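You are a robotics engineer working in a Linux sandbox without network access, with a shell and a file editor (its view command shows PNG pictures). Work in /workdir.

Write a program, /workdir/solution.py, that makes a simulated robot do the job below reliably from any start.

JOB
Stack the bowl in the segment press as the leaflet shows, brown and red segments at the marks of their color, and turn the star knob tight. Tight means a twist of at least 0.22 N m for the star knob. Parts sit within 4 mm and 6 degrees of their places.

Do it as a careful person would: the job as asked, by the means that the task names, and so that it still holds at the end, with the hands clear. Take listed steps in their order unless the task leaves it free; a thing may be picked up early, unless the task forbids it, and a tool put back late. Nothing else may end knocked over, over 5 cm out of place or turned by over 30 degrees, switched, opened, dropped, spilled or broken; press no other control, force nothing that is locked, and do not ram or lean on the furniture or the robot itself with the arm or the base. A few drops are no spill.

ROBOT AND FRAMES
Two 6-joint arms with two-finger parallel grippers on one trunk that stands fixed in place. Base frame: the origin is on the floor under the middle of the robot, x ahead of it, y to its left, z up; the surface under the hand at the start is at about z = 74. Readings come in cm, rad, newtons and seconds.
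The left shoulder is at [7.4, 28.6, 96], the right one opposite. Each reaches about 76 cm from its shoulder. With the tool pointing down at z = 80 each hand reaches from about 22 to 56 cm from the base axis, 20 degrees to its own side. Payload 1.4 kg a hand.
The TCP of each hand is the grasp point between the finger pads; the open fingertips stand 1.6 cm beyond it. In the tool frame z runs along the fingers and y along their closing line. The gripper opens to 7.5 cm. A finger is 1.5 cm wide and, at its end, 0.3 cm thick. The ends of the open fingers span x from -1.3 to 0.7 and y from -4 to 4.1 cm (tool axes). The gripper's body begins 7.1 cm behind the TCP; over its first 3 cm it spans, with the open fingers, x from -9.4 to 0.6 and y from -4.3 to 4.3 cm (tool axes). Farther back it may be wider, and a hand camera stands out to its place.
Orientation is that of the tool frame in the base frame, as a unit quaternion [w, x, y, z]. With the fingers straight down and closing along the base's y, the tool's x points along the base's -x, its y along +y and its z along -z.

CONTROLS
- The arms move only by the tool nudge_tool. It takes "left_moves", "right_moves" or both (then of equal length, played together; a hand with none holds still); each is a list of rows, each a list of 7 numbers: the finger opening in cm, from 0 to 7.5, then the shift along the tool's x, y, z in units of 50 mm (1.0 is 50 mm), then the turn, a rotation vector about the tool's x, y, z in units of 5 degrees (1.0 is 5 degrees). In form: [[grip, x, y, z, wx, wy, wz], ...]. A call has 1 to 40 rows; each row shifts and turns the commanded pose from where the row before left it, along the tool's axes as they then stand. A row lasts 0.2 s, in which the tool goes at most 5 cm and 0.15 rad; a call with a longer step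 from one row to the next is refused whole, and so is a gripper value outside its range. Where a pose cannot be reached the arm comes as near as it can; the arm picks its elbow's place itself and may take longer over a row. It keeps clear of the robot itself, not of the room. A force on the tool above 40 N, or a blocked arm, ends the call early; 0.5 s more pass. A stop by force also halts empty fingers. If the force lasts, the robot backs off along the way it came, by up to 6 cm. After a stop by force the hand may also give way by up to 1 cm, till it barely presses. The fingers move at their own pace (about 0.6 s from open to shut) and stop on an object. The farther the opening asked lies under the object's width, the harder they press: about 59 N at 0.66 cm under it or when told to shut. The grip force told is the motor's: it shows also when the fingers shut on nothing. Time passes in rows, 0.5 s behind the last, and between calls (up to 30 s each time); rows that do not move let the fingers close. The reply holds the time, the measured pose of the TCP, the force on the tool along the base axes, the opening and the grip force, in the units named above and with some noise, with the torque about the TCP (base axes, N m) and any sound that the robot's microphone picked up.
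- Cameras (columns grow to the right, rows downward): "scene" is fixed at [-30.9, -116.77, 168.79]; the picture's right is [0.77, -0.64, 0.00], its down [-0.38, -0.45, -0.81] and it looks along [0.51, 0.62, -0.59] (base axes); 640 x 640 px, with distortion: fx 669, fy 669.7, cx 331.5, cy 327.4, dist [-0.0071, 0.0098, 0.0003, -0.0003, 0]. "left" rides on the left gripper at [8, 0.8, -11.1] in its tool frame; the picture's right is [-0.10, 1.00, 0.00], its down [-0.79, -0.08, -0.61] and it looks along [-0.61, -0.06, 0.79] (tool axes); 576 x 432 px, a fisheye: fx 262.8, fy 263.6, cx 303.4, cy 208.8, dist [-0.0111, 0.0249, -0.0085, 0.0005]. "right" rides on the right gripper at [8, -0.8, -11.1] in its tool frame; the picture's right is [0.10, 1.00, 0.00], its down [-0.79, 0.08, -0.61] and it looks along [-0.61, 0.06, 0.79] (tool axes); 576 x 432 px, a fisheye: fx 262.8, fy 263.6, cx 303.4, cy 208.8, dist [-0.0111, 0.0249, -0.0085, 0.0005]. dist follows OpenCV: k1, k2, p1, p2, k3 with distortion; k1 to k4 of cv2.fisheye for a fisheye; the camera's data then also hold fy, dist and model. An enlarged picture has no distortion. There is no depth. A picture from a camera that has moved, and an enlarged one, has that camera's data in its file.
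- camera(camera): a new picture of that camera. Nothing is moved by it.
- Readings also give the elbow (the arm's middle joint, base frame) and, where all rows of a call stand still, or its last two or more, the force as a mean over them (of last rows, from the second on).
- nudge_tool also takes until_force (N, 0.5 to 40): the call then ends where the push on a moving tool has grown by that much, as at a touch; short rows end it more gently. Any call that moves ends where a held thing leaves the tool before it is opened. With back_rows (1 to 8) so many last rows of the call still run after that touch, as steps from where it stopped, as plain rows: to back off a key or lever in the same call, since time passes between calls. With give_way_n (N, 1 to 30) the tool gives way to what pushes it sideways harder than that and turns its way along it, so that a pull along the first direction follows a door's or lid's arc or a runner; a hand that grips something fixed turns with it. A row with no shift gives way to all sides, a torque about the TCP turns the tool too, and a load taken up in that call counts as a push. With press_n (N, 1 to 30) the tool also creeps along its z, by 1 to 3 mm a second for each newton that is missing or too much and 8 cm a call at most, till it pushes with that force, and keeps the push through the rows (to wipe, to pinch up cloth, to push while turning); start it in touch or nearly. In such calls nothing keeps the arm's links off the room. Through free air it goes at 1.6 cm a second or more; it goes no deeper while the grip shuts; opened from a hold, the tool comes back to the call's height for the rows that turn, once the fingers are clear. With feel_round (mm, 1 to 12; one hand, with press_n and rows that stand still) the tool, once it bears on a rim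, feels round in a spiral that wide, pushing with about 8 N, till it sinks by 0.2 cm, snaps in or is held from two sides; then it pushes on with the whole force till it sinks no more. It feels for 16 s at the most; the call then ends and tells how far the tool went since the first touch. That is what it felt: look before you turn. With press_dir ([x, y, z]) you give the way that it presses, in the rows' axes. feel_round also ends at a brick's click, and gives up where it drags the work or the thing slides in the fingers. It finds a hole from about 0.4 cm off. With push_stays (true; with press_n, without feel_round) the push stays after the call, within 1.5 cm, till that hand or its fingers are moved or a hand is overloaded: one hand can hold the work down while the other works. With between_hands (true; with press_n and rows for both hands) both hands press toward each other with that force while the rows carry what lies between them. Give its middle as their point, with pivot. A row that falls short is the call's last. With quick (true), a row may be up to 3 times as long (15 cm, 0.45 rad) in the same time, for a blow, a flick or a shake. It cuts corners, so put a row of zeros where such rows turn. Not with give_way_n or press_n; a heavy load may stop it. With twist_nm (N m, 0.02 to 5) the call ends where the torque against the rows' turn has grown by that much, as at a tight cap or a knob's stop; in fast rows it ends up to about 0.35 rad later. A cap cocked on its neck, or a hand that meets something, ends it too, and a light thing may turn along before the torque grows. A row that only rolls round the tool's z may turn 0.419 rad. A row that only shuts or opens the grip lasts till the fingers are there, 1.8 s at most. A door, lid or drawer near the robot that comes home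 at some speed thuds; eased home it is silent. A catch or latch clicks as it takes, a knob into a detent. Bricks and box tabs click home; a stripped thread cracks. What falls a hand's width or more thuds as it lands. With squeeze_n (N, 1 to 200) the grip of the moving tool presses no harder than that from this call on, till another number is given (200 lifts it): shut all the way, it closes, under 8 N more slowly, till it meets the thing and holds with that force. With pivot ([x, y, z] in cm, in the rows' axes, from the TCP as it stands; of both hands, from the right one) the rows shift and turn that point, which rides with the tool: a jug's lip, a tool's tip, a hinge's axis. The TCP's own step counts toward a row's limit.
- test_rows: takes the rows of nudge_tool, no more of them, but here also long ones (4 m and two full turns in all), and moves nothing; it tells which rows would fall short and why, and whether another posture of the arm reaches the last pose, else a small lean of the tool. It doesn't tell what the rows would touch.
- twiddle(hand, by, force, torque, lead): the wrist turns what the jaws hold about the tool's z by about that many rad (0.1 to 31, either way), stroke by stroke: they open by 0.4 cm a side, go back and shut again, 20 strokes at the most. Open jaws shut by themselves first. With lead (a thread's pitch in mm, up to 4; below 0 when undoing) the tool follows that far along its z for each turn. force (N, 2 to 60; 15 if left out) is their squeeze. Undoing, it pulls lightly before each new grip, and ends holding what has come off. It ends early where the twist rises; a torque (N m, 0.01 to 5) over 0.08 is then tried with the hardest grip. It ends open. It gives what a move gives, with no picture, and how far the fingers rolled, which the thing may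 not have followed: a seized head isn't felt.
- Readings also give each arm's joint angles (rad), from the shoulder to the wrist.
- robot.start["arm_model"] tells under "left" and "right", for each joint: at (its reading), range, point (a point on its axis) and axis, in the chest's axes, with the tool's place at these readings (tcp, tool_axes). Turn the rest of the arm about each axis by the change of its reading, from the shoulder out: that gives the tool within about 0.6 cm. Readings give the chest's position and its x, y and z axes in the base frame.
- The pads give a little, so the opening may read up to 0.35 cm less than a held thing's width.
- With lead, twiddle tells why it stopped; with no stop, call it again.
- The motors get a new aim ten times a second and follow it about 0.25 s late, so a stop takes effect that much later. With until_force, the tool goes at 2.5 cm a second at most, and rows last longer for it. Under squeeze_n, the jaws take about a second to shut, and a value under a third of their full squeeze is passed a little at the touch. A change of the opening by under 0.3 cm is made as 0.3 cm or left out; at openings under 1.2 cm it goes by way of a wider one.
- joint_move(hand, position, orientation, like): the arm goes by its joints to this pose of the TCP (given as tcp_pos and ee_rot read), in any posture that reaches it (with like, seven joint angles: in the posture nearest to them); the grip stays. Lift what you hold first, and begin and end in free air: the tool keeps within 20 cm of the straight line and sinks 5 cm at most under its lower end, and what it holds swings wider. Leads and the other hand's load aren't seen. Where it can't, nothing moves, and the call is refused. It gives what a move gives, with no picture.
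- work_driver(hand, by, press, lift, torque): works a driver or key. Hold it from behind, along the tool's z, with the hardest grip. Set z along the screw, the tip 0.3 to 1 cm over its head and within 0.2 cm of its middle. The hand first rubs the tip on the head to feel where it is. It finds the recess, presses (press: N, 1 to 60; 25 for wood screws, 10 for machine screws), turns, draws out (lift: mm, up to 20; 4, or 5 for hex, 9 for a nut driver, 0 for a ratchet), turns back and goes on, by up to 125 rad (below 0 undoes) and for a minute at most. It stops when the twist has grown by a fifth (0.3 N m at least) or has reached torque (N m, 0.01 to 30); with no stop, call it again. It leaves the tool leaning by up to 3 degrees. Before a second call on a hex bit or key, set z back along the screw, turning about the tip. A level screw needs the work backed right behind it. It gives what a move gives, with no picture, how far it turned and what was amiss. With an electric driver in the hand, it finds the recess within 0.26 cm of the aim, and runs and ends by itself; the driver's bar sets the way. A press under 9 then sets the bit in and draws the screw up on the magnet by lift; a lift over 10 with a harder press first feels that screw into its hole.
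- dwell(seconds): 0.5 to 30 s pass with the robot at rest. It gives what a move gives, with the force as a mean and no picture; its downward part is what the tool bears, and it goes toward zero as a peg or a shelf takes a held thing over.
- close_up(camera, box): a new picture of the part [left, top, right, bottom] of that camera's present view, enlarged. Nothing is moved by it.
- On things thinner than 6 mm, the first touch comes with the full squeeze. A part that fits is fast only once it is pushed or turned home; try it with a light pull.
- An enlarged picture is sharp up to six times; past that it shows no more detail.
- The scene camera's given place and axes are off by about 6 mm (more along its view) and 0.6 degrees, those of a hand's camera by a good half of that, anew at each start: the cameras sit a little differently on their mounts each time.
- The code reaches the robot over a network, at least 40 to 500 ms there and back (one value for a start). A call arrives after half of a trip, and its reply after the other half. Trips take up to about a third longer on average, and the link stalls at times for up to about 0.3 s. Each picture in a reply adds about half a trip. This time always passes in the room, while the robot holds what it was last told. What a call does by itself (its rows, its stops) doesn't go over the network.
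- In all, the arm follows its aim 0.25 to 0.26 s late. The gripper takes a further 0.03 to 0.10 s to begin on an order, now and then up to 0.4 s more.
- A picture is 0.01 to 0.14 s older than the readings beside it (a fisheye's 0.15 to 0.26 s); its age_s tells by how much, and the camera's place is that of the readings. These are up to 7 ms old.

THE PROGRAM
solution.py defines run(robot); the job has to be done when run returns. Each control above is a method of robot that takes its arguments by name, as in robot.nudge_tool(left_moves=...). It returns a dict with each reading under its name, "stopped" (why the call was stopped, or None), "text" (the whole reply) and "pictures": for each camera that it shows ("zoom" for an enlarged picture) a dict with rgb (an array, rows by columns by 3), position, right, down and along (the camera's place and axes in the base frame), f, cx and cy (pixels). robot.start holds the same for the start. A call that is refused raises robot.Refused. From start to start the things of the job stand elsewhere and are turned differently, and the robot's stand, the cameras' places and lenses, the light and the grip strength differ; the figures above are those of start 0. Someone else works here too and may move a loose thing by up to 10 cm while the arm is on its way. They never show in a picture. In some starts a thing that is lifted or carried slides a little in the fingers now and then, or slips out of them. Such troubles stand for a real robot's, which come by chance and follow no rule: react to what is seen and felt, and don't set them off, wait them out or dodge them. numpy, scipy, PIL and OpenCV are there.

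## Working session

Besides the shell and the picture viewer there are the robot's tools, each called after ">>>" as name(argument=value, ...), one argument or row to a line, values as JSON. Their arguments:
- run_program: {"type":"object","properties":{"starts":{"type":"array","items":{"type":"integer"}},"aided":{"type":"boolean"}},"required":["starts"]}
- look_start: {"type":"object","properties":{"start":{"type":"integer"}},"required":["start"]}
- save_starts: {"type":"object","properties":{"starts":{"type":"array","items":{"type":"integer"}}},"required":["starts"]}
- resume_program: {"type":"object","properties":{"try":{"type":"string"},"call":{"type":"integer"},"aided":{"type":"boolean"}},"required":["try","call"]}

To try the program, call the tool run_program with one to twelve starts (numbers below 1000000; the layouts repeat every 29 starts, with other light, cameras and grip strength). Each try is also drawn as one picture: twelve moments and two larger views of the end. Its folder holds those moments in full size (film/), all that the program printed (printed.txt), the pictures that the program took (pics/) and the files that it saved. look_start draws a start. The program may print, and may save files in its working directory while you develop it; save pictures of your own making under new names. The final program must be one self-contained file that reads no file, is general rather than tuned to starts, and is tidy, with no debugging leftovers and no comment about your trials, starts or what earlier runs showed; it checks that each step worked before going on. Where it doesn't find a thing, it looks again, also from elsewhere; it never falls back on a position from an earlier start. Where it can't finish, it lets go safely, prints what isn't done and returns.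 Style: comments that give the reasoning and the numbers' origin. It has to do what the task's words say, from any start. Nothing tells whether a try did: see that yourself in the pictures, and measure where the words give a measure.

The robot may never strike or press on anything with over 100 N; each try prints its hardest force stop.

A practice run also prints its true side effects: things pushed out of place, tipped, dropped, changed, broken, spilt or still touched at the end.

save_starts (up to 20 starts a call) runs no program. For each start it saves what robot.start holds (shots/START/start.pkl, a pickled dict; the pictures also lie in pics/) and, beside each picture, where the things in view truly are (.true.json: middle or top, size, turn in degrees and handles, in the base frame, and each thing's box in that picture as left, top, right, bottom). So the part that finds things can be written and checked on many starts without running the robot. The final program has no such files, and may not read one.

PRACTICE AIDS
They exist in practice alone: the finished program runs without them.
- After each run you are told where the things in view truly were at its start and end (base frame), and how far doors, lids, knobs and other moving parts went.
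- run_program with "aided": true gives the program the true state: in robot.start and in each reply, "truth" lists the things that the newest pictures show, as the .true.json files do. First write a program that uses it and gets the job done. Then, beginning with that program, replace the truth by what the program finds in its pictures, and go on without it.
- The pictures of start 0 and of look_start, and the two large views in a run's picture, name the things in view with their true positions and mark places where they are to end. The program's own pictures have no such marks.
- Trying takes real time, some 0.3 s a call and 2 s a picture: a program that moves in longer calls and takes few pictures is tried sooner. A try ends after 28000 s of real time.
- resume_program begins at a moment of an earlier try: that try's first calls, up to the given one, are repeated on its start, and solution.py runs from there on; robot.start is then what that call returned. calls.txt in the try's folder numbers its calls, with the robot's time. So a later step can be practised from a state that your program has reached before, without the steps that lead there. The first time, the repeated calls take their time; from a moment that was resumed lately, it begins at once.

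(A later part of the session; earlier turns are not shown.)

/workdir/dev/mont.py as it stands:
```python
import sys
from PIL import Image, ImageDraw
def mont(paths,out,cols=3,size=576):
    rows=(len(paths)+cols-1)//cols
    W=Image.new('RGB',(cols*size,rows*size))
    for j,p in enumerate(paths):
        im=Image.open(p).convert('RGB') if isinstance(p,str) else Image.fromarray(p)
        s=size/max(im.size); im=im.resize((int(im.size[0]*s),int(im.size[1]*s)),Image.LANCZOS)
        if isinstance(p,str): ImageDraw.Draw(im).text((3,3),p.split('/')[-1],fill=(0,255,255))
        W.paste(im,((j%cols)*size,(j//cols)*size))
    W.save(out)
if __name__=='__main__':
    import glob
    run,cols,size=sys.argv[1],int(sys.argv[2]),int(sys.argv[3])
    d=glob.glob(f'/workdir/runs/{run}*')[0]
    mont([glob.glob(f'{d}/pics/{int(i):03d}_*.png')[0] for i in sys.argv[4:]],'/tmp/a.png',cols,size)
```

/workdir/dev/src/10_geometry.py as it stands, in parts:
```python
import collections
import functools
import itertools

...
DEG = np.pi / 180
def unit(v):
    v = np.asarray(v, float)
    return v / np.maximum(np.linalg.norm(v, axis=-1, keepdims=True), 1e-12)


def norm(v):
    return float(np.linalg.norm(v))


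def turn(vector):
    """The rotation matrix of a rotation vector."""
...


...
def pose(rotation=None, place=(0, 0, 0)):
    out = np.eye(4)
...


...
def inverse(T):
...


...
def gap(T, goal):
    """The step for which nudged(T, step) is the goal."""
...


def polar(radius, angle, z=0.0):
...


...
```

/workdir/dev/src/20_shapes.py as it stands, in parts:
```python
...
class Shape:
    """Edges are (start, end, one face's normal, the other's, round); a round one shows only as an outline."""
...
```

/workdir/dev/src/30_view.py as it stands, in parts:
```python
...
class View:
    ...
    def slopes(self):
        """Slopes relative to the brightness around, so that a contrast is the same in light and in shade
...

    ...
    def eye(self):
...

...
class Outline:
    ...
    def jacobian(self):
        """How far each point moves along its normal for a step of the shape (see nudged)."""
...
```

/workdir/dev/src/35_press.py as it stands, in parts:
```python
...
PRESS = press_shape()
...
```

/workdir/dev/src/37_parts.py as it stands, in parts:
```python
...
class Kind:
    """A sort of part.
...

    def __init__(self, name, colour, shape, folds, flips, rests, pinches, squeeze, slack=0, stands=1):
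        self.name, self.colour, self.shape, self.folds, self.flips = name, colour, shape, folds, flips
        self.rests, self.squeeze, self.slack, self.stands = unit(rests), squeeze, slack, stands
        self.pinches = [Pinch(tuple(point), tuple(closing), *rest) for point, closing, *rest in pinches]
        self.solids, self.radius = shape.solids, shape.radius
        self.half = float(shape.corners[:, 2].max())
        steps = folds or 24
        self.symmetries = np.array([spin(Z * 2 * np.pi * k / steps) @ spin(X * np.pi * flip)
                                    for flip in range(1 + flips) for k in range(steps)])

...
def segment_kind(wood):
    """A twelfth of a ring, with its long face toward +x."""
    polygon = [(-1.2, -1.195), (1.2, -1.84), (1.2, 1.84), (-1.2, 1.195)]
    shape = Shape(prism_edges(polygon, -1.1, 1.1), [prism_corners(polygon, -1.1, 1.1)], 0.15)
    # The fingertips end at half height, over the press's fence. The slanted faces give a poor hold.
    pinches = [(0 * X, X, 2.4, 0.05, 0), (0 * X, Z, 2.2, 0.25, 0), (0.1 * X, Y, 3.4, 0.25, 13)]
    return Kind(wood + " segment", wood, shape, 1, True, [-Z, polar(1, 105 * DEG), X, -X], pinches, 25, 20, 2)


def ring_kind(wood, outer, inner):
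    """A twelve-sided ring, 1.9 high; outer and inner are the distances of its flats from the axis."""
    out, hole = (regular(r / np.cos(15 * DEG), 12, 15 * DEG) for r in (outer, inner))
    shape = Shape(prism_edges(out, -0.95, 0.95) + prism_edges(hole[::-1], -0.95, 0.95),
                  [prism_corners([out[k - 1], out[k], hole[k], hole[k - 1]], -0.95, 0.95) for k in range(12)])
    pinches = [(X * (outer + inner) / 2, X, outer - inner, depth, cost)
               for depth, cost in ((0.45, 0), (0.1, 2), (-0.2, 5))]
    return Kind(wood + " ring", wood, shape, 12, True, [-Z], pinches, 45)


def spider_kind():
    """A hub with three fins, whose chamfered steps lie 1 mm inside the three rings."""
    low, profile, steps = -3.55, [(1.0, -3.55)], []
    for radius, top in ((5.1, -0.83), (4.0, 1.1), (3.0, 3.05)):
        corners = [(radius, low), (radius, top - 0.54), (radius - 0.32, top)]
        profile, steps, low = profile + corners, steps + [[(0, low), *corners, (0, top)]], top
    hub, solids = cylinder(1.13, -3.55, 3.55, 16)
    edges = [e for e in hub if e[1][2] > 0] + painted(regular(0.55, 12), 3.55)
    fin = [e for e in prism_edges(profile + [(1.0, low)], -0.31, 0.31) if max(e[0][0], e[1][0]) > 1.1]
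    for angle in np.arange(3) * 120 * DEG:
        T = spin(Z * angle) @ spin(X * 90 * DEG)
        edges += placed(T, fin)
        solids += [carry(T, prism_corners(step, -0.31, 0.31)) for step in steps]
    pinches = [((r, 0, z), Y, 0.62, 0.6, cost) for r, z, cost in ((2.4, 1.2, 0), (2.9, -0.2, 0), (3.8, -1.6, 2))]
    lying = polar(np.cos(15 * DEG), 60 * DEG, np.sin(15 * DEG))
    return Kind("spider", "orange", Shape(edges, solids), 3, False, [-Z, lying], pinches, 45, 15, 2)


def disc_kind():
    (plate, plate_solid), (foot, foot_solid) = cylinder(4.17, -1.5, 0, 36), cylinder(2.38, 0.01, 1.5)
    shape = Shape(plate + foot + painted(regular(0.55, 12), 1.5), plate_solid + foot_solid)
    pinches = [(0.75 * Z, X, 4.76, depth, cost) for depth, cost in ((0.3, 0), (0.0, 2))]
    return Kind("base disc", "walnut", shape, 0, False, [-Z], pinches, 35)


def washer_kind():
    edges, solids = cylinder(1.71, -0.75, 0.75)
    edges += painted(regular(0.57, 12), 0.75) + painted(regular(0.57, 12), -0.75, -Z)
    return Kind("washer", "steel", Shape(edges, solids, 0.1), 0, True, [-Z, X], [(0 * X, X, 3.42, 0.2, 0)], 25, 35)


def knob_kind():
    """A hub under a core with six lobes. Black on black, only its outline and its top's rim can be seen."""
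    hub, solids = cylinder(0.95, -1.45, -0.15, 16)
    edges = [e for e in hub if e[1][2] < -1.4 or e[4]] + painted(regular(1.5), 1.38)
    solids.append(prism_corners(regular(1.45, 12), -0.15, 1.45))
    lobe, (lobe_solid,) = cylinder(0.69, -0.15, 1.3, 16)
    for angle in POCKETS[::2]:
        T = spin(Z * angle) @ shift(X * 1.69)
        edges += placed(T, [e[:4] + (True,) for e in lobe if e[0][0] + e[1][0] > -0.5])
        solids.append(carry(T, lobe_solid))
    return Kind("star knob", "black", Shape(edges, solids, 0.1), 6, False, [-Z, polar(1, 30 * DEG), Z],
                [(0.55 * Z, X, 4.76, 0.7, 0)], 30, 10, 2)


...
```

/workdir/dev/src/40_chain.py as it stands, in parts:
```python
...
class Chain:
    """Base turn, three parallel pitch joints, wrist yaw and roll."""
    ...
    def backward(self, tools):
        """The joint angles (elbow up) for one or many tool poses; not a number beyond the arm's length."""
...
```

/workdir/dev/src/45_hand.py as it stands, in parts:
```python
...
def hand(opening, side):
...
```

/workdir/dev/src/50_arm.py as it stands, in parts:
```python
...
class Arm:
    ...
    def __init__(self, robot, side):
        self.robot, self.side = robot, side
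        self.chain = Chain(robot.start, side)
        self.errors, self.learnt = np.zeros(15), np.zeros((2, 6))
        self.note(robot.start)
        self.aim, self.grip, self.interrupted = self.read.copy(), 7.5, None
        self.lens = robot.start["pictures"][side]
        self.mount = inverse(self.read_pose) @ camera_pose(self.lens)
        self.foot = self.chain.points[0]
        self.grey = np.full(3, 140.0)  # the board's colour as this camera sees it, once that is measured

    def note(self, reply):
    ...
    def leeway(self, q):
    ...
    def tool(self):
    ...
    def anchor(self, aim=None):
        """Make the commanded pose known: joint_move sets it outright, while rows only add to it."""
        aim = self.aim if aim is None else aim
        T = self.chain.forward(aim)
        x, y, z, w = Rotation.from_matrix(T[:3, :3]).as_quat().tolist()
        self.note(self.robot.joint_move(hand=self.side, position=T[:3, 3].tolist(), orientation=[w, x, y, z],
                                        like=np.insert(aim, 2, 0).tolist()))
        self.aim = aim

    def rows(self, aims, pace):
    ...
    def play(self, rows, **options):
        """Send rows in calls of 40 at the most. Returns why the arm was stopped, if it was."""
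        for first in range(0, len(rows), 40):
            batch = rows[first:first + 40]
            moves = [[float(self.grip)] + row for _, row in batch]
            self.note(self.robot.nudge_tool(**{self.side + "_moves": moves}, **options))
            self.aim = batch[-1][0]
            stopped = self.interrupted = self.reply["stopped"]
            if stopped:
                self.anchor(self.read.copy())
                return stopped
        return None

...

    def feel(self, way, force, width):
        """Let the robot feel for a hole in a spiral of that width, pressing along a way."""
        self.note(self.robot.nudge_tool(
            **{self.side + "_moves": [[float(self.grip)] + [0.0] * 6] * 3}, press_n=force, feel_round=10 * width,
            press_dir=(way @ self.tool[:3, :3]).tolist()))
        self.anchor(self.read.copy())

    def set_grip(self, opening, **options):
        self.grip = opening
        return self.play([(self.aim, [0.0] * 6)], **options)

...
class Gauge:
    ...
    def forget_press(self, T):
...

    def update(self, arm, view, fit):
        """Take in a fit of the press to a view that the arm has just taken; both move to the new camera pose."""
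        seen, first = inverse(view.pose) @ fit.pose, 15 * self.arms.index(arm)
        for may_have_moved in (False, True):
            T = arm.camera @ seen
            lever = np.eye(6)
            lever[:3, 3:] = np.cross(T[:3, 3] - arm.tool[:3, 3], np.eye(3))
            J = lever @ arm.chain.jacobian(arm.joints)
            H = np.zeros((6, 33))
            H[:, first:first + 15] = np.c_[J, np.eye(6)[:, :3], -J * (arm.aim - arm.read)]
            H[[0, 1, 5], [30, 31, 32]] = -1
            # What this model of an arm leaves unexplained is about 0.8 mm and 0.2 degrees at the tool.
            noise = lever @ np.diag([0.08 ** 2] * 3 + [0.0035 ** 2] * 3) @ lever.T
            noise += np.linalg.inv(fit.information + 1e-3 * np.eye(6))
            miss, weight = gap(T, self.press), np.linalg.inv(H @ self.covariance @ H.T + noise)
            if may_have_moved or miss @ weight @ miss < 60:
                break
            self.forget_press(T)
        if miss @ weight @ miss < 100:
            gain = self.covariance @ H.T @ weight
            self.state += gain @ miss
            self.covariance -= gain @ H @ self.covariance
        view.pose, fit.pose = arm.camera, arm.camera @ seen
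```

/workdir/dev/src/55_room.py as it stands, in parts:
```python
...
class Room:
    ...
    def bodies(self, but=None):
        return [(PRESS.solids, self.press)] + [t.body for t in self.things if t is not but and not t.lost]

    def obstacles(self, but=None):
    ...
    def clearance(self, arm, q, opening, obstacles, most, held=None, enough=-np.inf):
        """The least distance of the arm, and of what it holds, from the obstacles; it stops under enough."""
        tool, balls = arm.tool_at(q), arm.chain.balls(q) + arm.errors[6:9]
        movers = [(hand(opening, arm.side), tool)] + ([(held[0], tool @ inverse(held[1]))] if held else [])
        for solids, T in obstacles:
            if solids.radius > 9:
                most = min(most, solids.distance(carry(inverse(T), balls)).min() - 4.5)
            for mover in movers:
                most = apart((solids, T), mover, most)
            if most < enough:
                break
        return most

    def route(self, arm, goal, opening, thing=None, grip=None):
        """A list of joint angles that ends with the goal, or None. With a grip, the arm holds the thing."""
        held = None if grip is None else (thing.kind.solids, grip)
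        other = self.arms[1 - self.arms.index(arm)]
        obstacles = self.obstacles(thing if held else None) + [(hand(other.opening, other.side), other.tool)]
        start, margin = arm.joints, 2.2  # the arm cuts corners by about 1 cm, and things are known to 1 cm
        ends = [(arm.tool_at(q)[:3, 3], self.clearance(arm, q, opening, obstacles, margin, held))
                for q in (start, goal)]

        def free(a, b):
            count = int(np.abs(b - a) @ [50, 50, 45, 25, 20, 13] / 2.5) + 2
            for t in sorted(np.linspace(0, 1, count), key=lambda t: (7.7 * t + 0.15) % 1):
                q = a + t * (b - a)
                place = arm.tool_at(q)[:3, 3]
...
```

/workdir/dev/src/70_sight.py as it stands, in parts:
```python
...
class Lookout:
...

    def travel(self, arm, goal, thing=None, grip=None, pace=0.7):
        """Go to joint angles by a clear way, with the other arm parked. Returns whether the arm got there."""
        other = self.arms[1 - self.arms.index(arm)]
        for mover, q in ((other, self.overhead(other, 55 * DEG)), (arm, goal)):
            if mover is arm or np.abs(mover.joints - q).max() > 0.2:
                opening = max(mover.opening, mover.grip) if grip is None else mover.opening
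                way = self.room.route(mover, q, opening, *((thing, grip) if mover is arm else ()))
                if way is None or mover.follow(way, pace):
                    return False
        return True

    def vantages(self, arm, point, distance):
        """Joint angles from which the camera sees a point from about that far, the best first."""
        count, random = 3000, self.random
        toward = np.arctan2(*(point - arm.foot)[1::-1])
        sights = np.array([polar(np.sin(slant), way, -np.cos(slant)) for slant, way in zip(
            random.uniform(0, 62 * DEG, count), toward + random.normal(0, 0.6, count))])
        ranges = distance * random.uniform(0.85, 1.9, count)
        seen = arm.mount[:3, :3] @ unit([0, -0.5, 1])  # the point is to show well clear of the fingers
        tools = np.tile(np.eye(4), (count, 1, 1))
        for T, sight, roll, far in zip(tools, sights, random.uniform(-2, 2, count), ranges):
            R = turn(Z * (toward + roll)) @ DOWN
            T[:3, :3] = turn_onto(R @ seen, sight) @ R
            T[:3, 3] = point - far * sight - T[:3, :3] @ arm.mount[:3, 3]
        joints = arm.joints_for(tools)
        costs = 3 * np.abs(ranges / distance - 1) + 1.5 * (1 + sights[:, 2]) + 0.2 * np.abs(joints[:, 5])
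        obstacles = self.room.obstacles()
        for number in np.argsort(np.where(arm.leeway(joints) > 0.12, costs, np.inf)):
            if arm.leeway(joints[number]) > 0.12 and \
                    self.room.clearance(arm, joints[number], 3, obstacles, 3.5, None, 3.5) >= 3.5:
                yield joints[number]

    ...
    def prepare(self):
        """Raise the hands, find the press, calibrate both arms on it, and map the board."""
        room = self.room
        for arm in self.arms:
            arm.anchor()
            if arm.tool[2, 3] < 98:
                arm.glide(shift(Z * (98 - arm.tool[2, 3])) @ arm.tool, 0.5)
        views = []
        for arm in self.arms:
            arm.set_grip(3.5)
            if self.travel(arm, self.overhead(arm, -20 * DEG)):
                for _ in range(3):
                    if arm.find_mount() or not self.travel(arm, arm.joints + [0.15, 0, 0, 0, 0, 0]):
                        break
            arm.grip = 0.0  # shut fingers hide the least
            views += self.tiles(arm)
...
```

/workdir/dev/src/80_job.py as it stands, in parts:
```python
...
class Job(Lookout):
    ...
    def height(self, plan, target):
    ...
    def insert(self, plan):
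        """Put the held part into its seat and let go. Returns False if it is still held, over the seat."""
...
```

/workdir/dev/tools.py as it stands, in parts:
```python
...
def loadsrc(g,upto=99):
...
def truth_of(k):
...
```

```bash
cd /workdir/dev; cp -r src src_run013; python3 - <<'EOF'
import re
def sub(path, old, new, count=1):
    s=open(path).read(); assert old in s, (path, old); open(path,'w').write(s.replace(old,new,count))
P='src/37_parts.py'
sub(P,"rests, pinches, squeeze, slack=0, stands=1):","rests, pinches, slack=0, stands=1):")
sub(P,"self.rests, self.squeeze, self.slack, self.stands = unit(rests), squeeze, slack, stands","self.rests, self.slack, self.stands = unit(rests), slack, stands")
sub(P,"pinches, 25, 20, 2)","pinches, 20, 2)")
sub(P,"[-Z], pinches, 45)","[-Z], pinches)")
sub(P,"pinches, 45, 15, 2)","pinches, 15, 2)")
sub(P,"[-Z], pinches, 35)","[-Z], pinches)")
sub(P,"0.2, 0)], 25, 35)","0.2, 0)], 35)")
sub(P,'''    return Kind("star knob", "black", Shape(edges, solids, 0.1), 6, False, [-Z, polar(1, 30 * DEG), Z],
                [(0.55 * Z, X, 4.76, 0.7, 0)], 30, 10, 2)''','''    # It lies on its hub, on two lobes, on two lobes and the hub's rim, or on its top.
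    rests = [-Z, polar(1, 30 * DEG), polar(0.734, 30 * DEG, -0.679), Z]
    return Kind("star knob", "black", Shape(edges, solids, 0.1), 6, False, rests, [(0.55 * Z, X, 4.76, 0.7, 0)], 10, 3)''')

P='src/50_arm.py'
sub(P,'''        self.aim, self.grip, self.interrupted = self.read.copy(), 7.5, None
''','''        self.aim, self.grip, self.interrupted = self.read.copy(), 7.5, None
        self.load = None  # the plan by which it holds a part
''')
sub(P,'''        self.note(self.robot.joint_move(hand=self.side, position=T[:3, 3].tolist(), orientation=[w, x, y, z],
                                        like=np.insert(aim, 2, 0).tolist()))
        self.aim = aim
''','''        # Where that is refused, a stop has already made the measured pose the commanded one.
        with contextlib.suppress(self.robot.Refused):
            self.note(self.robot.joint_move(hand=self.side, position=T[:3, 3].tolist(), orientation=[w, x, y, z],
                                            like=np.insert(aim, 2, 0).tolist()))
        self.aim = aim
''')
sub(P,'''            stopped = self.interrupted = self.reply["stopped"]
            if stopped:
                self.anchor(self.read.copy())
                return stopped
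''','''            # In full flight the joints trail by 0.2 rad; at rest, friction leaves a tenth of that.
            short = first + 40 >= len(rows) and np.abs(self.aim - self.read).max() > 0.2
            self.interrupted = self.reply["stopped"] or ("fell short" if short else None)
            if self.interrupted:
                self.anchor(self.read.copy())
                return self.interrupted
''')
s=open(P).read()
i=s.index("    def feel(self"); j=s.index("    def set_grip")
s=s[:i]+s[j:]
i=s.index("    def update(self, arm, view, fit):")
s=s[:i]+'''    def slopes(self, arm, point):
        """How a pose that the arm's camera sees at a point moves with the state, and how far it strays besides."""
        lever, H, first = np.eye(6), np.zeros((6, 33)), 15 * self.arms.index(arm)
        lever[:3, 3:] = np.cross(point - arm.tool[:3, 3], np.eye(3))
        J = lever @ arm.chain.jacobian(arm.joints)
        H[:, first:first + 15] = np.c_[J, np.eye(6)[:, :3], -J * (arm.aim - arm.read)]
        # What this model of an arm leaves unexplained is about 0.8 mm and 0.2 degrees at the tool.
        return H, lever @ np.diag([0.08 ** 2] * 3 + [0.0035 ** 2] * 3) @ lever.T

    def take(self, H, noise, miss, gate):
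        """One step of the filter, unless the measurement is too unlikely. Returns whether it was taken."""
        weight = np.linalg.inv(H @ self.covariance @ H.T + noise)
        likely = miss @ weight @ miss < gate
        if likely:
            gain = self.covariance @ H.T @ weight
            self.state += gain @ miss
            self.covariance -= gain @ H @ self.covariance
        return likely

    def update(self, arm, view, fit):
        """Take in a fit of the press to a view that the arm has just taken; both move to the new camera pose."""
        seen = inverse(view.pose) @ fit.pose
        T = arm.camera @ seen
        H, noise = self.slopes(arm, T[:3, 3])
        H[[0, 1, 5], [30, 31, 32]] = -1
        noise += np.linalg.inv(fit.information + 1e-3 * np.eye(6))
        if not self.take(H, noise, gap(T, self.press), 60):  # it may have been moved
            self.forget_press(T)
            self.take(H, noise, gap(T, self.press), 100)
        view.pose, fit.pose = arm.camera, arm.camera @ seen

    def level(self, arm, view, fit, height):
        """Take in that a part seen from close by has its middle at a known height. Its size tells that to 1.5 mm."""
        seen = inverse(view.pose) @ fit.pose
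        T = arm.camera @ seen
        H, noise = self.slopes(arm, T[:3, 3])
        self.take(H[2:3], noise[2:3, 2:3] + 0.15 ** 2, np.array([height - T[2, 3]]), 16)
        view.pose, fit.pose = arm.camera, arm.camera @ seen
'''
open(P,'w').write(s)
sub('src/10_geometry.py',"import collections\n","import collections\nimport contextlib\n")

P='src/55_room.py'
sub(P,'''    def route(self, arm, goal, opening, thing=None, grip=None):
        """A list of joint angles that ends with the goal, or None. With a grip, the arm holds the thing."""
        held = None if grip is None else (thing.kind.solids, grip)
        other = self.arms[1 - self.arms.index(arm)]
        obstacles = self.obstacles(thing if held else None) + [(hand(other.opening, other.side), other.tool)]
''','''    def route(self, arm, goal):
        """A list of joint angles that ends with the goal, or None."""
        other, held = self.arms[1 - self.arms.index(arm)], arm.load
        opening = arm.opening if held else max(arm.opening, arm.grip)
        obstacles = self.obstacles(held and held.thing) + [(hand(other.opening, other.side), other.tool)]
''')
sub(P,"([(held[0], tool @ inverse(held[1]))] if held else [])","([(held.thing.kind.solids, tool @ inverse(held.grip))] if held else [])")
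sub(P,'''        return [(PRESS.solids, self.press)] + [t.body for t in self.things if t is not but and not t.lost]
''','''        for arm in self.arms:
            if arm.load:
                arm.load.thing.pose = arm.tool @ inverse(arm.load.grip)
        return [(PRESS.solids, self.press)] + [t.body for t in self.things if t is not but and not t.lost]
''')
P='src/70_sight.py'
sub(P,"def travel(self, arm, goal, thing=None, grip=None, pace=0.7):","def travel(self, arm, goal, pace=0.7):")
sub(P,'''                opening = max(mover.opening, mover.grip) if grip is None else mover.opening
                way = self.room.route(mover, q, opening, *((thing, grip) if mover is arm else ()))
''','''                way = self.room.route(mover, q)
''')
sub(P,"        obstacles = self.room.obstacles()\n","        obstacles = self.room.obstacles(arm.load and arm.load.thing)\n")
sub(P,"obstacles, 3.5, None, 3.5)","obstacles, 3.5, arm.load, 3.5)")
EOF
cat tools.py | head -80; cat resume.py; grep -n "turned\|back knob\|shut" ../runs/015_start5/trace.txt | sed -n '1,24p' | cut -c1-200
```

```text
import glob, json, pickle, sys, os
import numpy as np, cv2
from PIL import Image
np.set_printoptions(suppress=True,linewidth=180,precision=3)
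def rundir(n): return sorted(glob.glob(f'/workdir/runs/{int(n):03d}_*'))[0]
def loadpic(path):
    d=json.load(open(path[:-4]+'.json')); d={k:(np.array(v) if isinstance(v,list) else v) for k,v in d.items()}
    d['rgb']=np.array(Image.open(path).convert('RGB')); d['path']=path; return d
def pic(run,n): return loadpic(glob.glob(f'{rundir(run)}/pics/{n:03d}_*.png')[0])
def zooms(run): return [loadpic(p) for p in sorted(glob.glob(f'{rundir(run)}/pics/*_zoom.png'))]
def loadsrc(g,upto=99):
    for p in sorted(glob.glob('/workdir/dev/src/*.py')):
        if int(os.path.basename(p)[:2])<=upto: exec(compile(open(p).read(),p,'exec'),g)
from mont import mont
def truth_of(k):
    out={}
    for f in glob.glob(f'/workdir/shots/{k%29}/pics/*.true.json'):
        for t in json.load(open(f))['things']: out[(t['name'],tuple(t['centre']))]=t
    return list(out.values())
def runlog(run): return pickle.load(open(rundir(run)+'/log.pkl','rb'))
def rundir(n):
    if isinstance(n,str) and '_' in n: a,b=n.split('_'); return f'/workdir/runs/{int(a):03d}_start{b}'
    return sorted(glob.glob(f'/workdir/runs/{int(n):03d}_*'))[0]
def zoompaths(run): return sorted(glob.glob(f'{rundir(run)}/pics/*_zoom.png'),key=lambda p:int(os.path.basename(p).split('_')[0]))
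DATA=['9_7']+[f'10_{k}' for k in (3,8,14,15,17,23,25,28)]
def views_of(run,View,tag=None,side=None):
    z=zoompaths(run); out=[]
    for l in runlog(run):
        if l['what']=='view' and (tag is None or l['tag']==tag) and (side is None or l['side']==side):
            d=loadpic(z[l['zoom']]); v=View(d['rgb'],d['f'],[d['cx'],d['cy']],l['pose'],l.get('grey',np.full(3,140.))); v.log=l; out.append(v)
    return out
def gamma(im,g=.5): return (255*(im/255.)**g).astype(np.uint8)
def scatter(panels,cols,size=300,out='/tmp/a.png'):
    """panels: (title,[(x,y,rgb),..],xlim,ylim)"""
    ims=[]
    for title,sets,xl,yl in panels:
        im=np.full((size,size,3),255,np.uint8); px=lambda x,y:(int((x-xl[0])/(xl[1]-xl[0])*size),int(size-(y-yl[0])/(yl[1]-yl[0])*size))
        for lim,ax in((xl,0),(yl,1)):
            st=10**np.floor(np.log10((lim[1]-lim[0])/2.5)); st*=5 if (lim[1]-lim[0])/st>15 else 1
            for v in np.arange(np.ceil(lim[0]/st)*st,lim[1],st):
                a,b=(px(v,yl[0]),px(v,yl[1])) if ax==0 else (px(xl[0],v),px(xl[1],v)); cv2.line(im,a,b,(120,)*3 if abs(v)<1e-9 else (225,)*3); cv2.putText(im,f'{v:g}',(a[0]+1,a[1]-2),0,.33,(90,90,90))
        for x,y,c in sets:
            for p in zip(x,y): cv2.circle(im,px(*p),2,c,-1)
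        cv2.putText(im,title,(30,14),0,.5,(0,120,0)); ims.append(np.pad(im,((1,1),(1,1),(0,0))))
    ims+=[np.zeros_like(ims[0])]*(-len(ims)%cols)
    Image.fromarray(np.vstack([np.hstack(ims[i:i+cols]) for i in range(0,len(ims),cols)])).save(out)
"""python3 resume.py RUN CALL -> res_data.py (put before hook.py in build)"""
import sys,zlib; from tools import *
d=rundir(sys.argv[1]); call=int(sys.argv[2]); s=pickle.load(open(d+'/start.pkl','rb'))
for p in s['pictures'].values(): p['rgb']=np.zeros_like(p['rgb'])
s.pop('truth',None); s['pictures']={k:dict(p,rgb=np.zeros(p['rgb'].shape,np.uint8)) for k,p in s['pictures'].items()}
z=lambda b:repr(zlib.compress(b,9))
open('/workdir/dev/res_data.py','w').write(f"import zlib\nRESUME=dict(state=zlib.decompress({z(open(f'{d}/state_{call}.pkl','rb').read())}),start=zlib.decompress({z(pickle.dumps(s))}),call={call})\n")
print(os.path.basename(d),call,os.path.getsize('/workdir/dev/res_data.py'))
13: 329.0 z8   turned tool [ -0.6   0.3 184.8] q6 0.61 lag [ -4.1 -27.2  19.3 -28.6  18.9  22.2] open 4.66 28.7 [8.1 1.9 2.8] [17. 11. 14.]
14: 331.7 z8   turned tool [ -0.7   0.4 184.6] q6 1.0 lag [ -5.2 -24.9  17.6 -25.8  16.5  28.3] open 4.66 28.3 [7.4 2.  2.7] [ 4. -5. 10.]
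15: 334.4 z8   turned tool [ -0.4   0.1 184.1] q6 1.41 lag [ -6.1 -19.2  11.3 -18.6  14.3  22.6] open 4.66 28.6 [7.3 2.  2.8] [-4.  5. 15.]
16: 341.8 z9 back knob [ -0.   -0.5 170.3] yaw 48.56 0.71 press yaw 87.86 [ 35.5 -21.7]
18: 349.0 z9 shut tool [ -0.8  -0.7 185.4] q6 -1.45 lag [ 17.9 -21.5  11.7 -17.6  -9.6  -2. ] open 4.68 15.4 [7.2 1.5 1.4] [-3. 15. -7.]
19: 353.4 z9   turned tool [ -0.9   0.1 185.3] q6 -0.47 lag [ -7.   21.8 -18.   14.9  13.4  21.6] open 4.68 14.9 [-7.6 -0.1 -0.4] [-6.  8. 10.]
20: 357.7 z9   turned tool [ -1.1  -0.5 185.1] q6 0.45 lag [ -4.1 -23.5  16.1 -20.9 -14.2  19. ] open 4.68 14.9 [7.5 2.4 2.8] [-13.  17.  15.]
21: 361.9 z9   turned tool [ -0.6  -0.2 184.8] q6 1.41 lag [ -6.5 -20.8  15.6 -19.4  13.8  23.3] open 4.68 14.8 [6.9 1.8 2.7] [ 1.  4. 14.]
22: 369.4 z10 back knob [ -0.   -0.5 169.5] yaw 48.92 0.75 press yaw 87.92 [ 35.5 -21.7]
24: 375.2 z10 shut tool [  0.6  -0.4 183.8] q6 -1.42 lag [  6.5 -24.2  12.5 -15.   16.9  15.3] open 4.68 11.1 [6.9 2.4 2.1] [ 2. 23.  1.]
25: 379.4 z10   turned tool [ -0.7  -0.1 183.4] q6 -0.47 lag [ -3.7  20.1 -20.2  18.5  -9.7  21. ] open 4.7 11.5 [-8.6 -2.5  0.3] [  3. -13.   9.]
26: 383.7 z10   turned tool [ -0.7  -0.7 183.3] q6 0.45 lag [ -5.4 -28.1  17.5 -19.5  22.   24.4] open 4.7 12.0 [7.3 2.7 3. ] [ 7. -5. 12.]
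27: 387.9 z10   turned tool [ -1.   -0.2 183.1] q6 1.42 lag [ -5.1 -22.9  13.9 -17.8  20.4  21. ] open 4.7 11.7 [7.4 2.9 2.7] [-13.   8.   9.]
28: 395.4 z11 back knob [ -0.   -0.4 168.8] yaw 49.04 0.73 press yaw 87.8 [ 35.6 -21.8]
30: 402.5 z11 shut tool [  0.4  -0.4 182.7] q6 -1.44 lag [ 16.1 -28.3  13.3 -17.5  17.1  -5.8] open 4.7 11.0 [6.  1.  0.6] [ 9. 12. -8.]
31: 407.0 z11   turned tool [ -0.3  -0.7 182. ] q6 -0.47 lag [ -3.6  21.  -24.1  24.5  -8.4  26.2] open 4.7 11.1 [-7.8 -1.7  0.1] [ -5. -28.  11.]
32: 411.2 z11   turned tool [ -1.4  -1.6 182. ] q6 0.45 lag [ -3.  -32.7  16.8 -15.6  20.   25.6] open 4.7 10.6 [7.  3.  1.1] [  7. -12.  13.]
33: 415.5 z11   turned tool [ -1.6  -0.7 182.1] q6 1.41 lag [ -4.  -32.9  20.2 -20.8  17.1  28.6] open 4.7 11.1 [6.2 1.  0.9] [ 15. -25.  13.]
34: 423.0 z12 back knob [  0.   -0.4 168.1] yaw 49.02 0.72 press yaw 87.9 [ 35.5 -21.8]
36: 428.5 z12 shut tool [  0.3  -0.2 182. ] q6 -1.43 lag [ 10.5 -24.6  18.8 -25.4  21.7  16.5] open 4.7 10.4 [6.4 1.8 1.9] [ 2. 19.  8.]
37: 432.7 z12   turned tool [ -0.4  -0.6 181.6] q6 -0.47 lag [ -3.6  19.7 -21.5  21.1  -7.9  27. ] open 4.7 11.3 [-6.3 -1.4  0.3] [-10.  15.  14.]
38: 437.0 z12   turned tool [ -1.4  -1.2 181.3] q6 0.45 lag [ -2.4 -32.2  22.6 -26.7  26.3  24.9] open 4.7 11.1 [7.5 2.5 2.6] [13.  1. 11.]
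39: 441.4 z12   turned tool [ -1.5  -0.4 181.1] q6 1.41 lag [ -4.6 -24.9  16.8 -22.2  20.8  28.6] open 4.7 10.8 [5.5 2.2 2.9] [ 0. -9. 12.]
40: 448.9 z13 back knob [  0.1  -0.4 167.4] yaw 49.57 0.71 press yaw 87.97 [ 35.5 -21.7]
```

```bash
cd /workdir/dev; ls ../runs; cat > /tmp/lagmax.py <<'EOF'
import sys; sys.path.insert(0,'/workdir/dev')
from tools import *
for r in sorted(glob.glob('/workdir/runs/013_*')):
    L=pickle.load(open(r+'/log.pkl','rb'))
    v=np.array([np.abs(l['aim']-l['read']) for l in L if l['what']=='play' and not l['stopped']])
    print(os.path.basename(r),len(v),v.max(0))
g={}; loadsrc(g,60); globals().update(g)
for k in range(29):
    st=pickle.load(open(f'/workdir/shots/{k}/start.pkl','rb'))
    p=[t for t in truth_of(k) if 'press' in t['name']][0]; c=np.r_[p['centre'][:2],75.5]
    side='left' if c[1]>0 else 'right'; ch=Chain(st,side); foot=ch.points[0]
    b=np.arctan2(*(c-foot)[1::-1]); out=[]
    for h in (18.5,17.6):
        rolls=np.arange(-2,2.01,.2)
        q=ch.backward(np.array([pose(turn(Z*(b-r))@np.diag([-1.,1,-1]),c+Z*h) for r in rolls]))
        out.append(''.join('#' if l>.1 else '+' if l>0.02 else '-' if l>-.3 else '.' for l in ch.leeway(q)))
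    print(k,side,c[:2],round(norm((c-foot)[:2]),1),*out)
EOF
python3 /tmp/lagmax.py
```

```text
003_start0
004_start3
005_start0
006_start0
007_start0
008_start0
009_start3
009_start7
010_start14
010_start15
010_start17
010_start23
010_start25
010_start28
010_start3
010_start8
011_start0
011_start1
012_start0
012_start1
012_start11
012_start2
012_start5
012_start9
013_start0
013_start1
013_start2
013_start4
013_start5
013_start9
014_start5
015_start5
013_start0 399 [0.021 0.052 0.054 0.052 0.026 0.027]
013_start1 179 [0.017 0.048 0.068 0.061 0.034 0.022]
013_start2 399 [0.012 0.072 0.039 0.075 0.034 0.023]
013_start4 337 [0.018 0.052 0.044 0.051 0.022 0.023]
013_start5 175 [0.015 0.05  0.042 0.05  0.034 0.022]
013_start9 158 [0.017 0.075 0.074 0.095 0.034 0.024]
0 right [ 38.7 -20. ] 34.2 ##################### #####################
1 right [ 38.7 -20. ] 34.2 ##################### #####################
2 right [ 38.7 -20. ] 34.2 ##################### #####################
3 right [ 28.7 -20. ] 24.8 ##################### #####################
4 right [ 38.7 -20. ] 34.2 ##################### #####################
5 right [ 36.3 -21.6] 31.4 ##################### #####################
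6 right [ 38.7 -20. ] 34.2 ##################### #####################
7 left [38.7 30. ] 32.7 ##################### #####################
8 right [ 46.9 -19.9] 42.1 ######+++++++++###### ########+++++########
9 left [37.2 32.6] 31.3 ##################### #####################
10 right [ 38.7 -20. ] 34.2 ##################### #####################
11 right [ 38.7 -20. ] 34.2 ##################### #####################
12 right [ 32.9 -17.9] 29.5 ##################### #####################
13 right [ 38.7 -20. ] 34.2 ##################### #####################
14 right [ 33.7 -25. ] 28.1 ##################### #####################
15 left [38.7 30. ] 32.7 ##################### #####################
16 right [ 38.7 -20. ] 34.2 ##################### #####################
17 right [ 38.7 -20. ] 34.2 ##################### #####################
18 right [ 43.7 -20. ] 39.0 ##################### #####################
19 left [37.  29.4] 31.0 ##################### #####################
20 right [ 38.3 -22.6] 33.1 ##################### #####################
21 right [ 36. -20.] 31.6 ##################### #####################
22 right [ 38.7 -20. ] 34.2 ##################### #####################
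23 right [ 38.7 -20. ] 34.2 ##################### #####################
24 right [ 43.7 -20. ] 39.0 ##################### #####################
25 right [ 30.2 -19.5] 26.4 ##################### #####################
26 right [ 33.7 -25. ] 28.1 ##################### #####################
27 right [ 38.7 -20. ] 34.2 ##################### #####################
28 right [ 38.7 -20. ] 34.2 ##################### #####################
```

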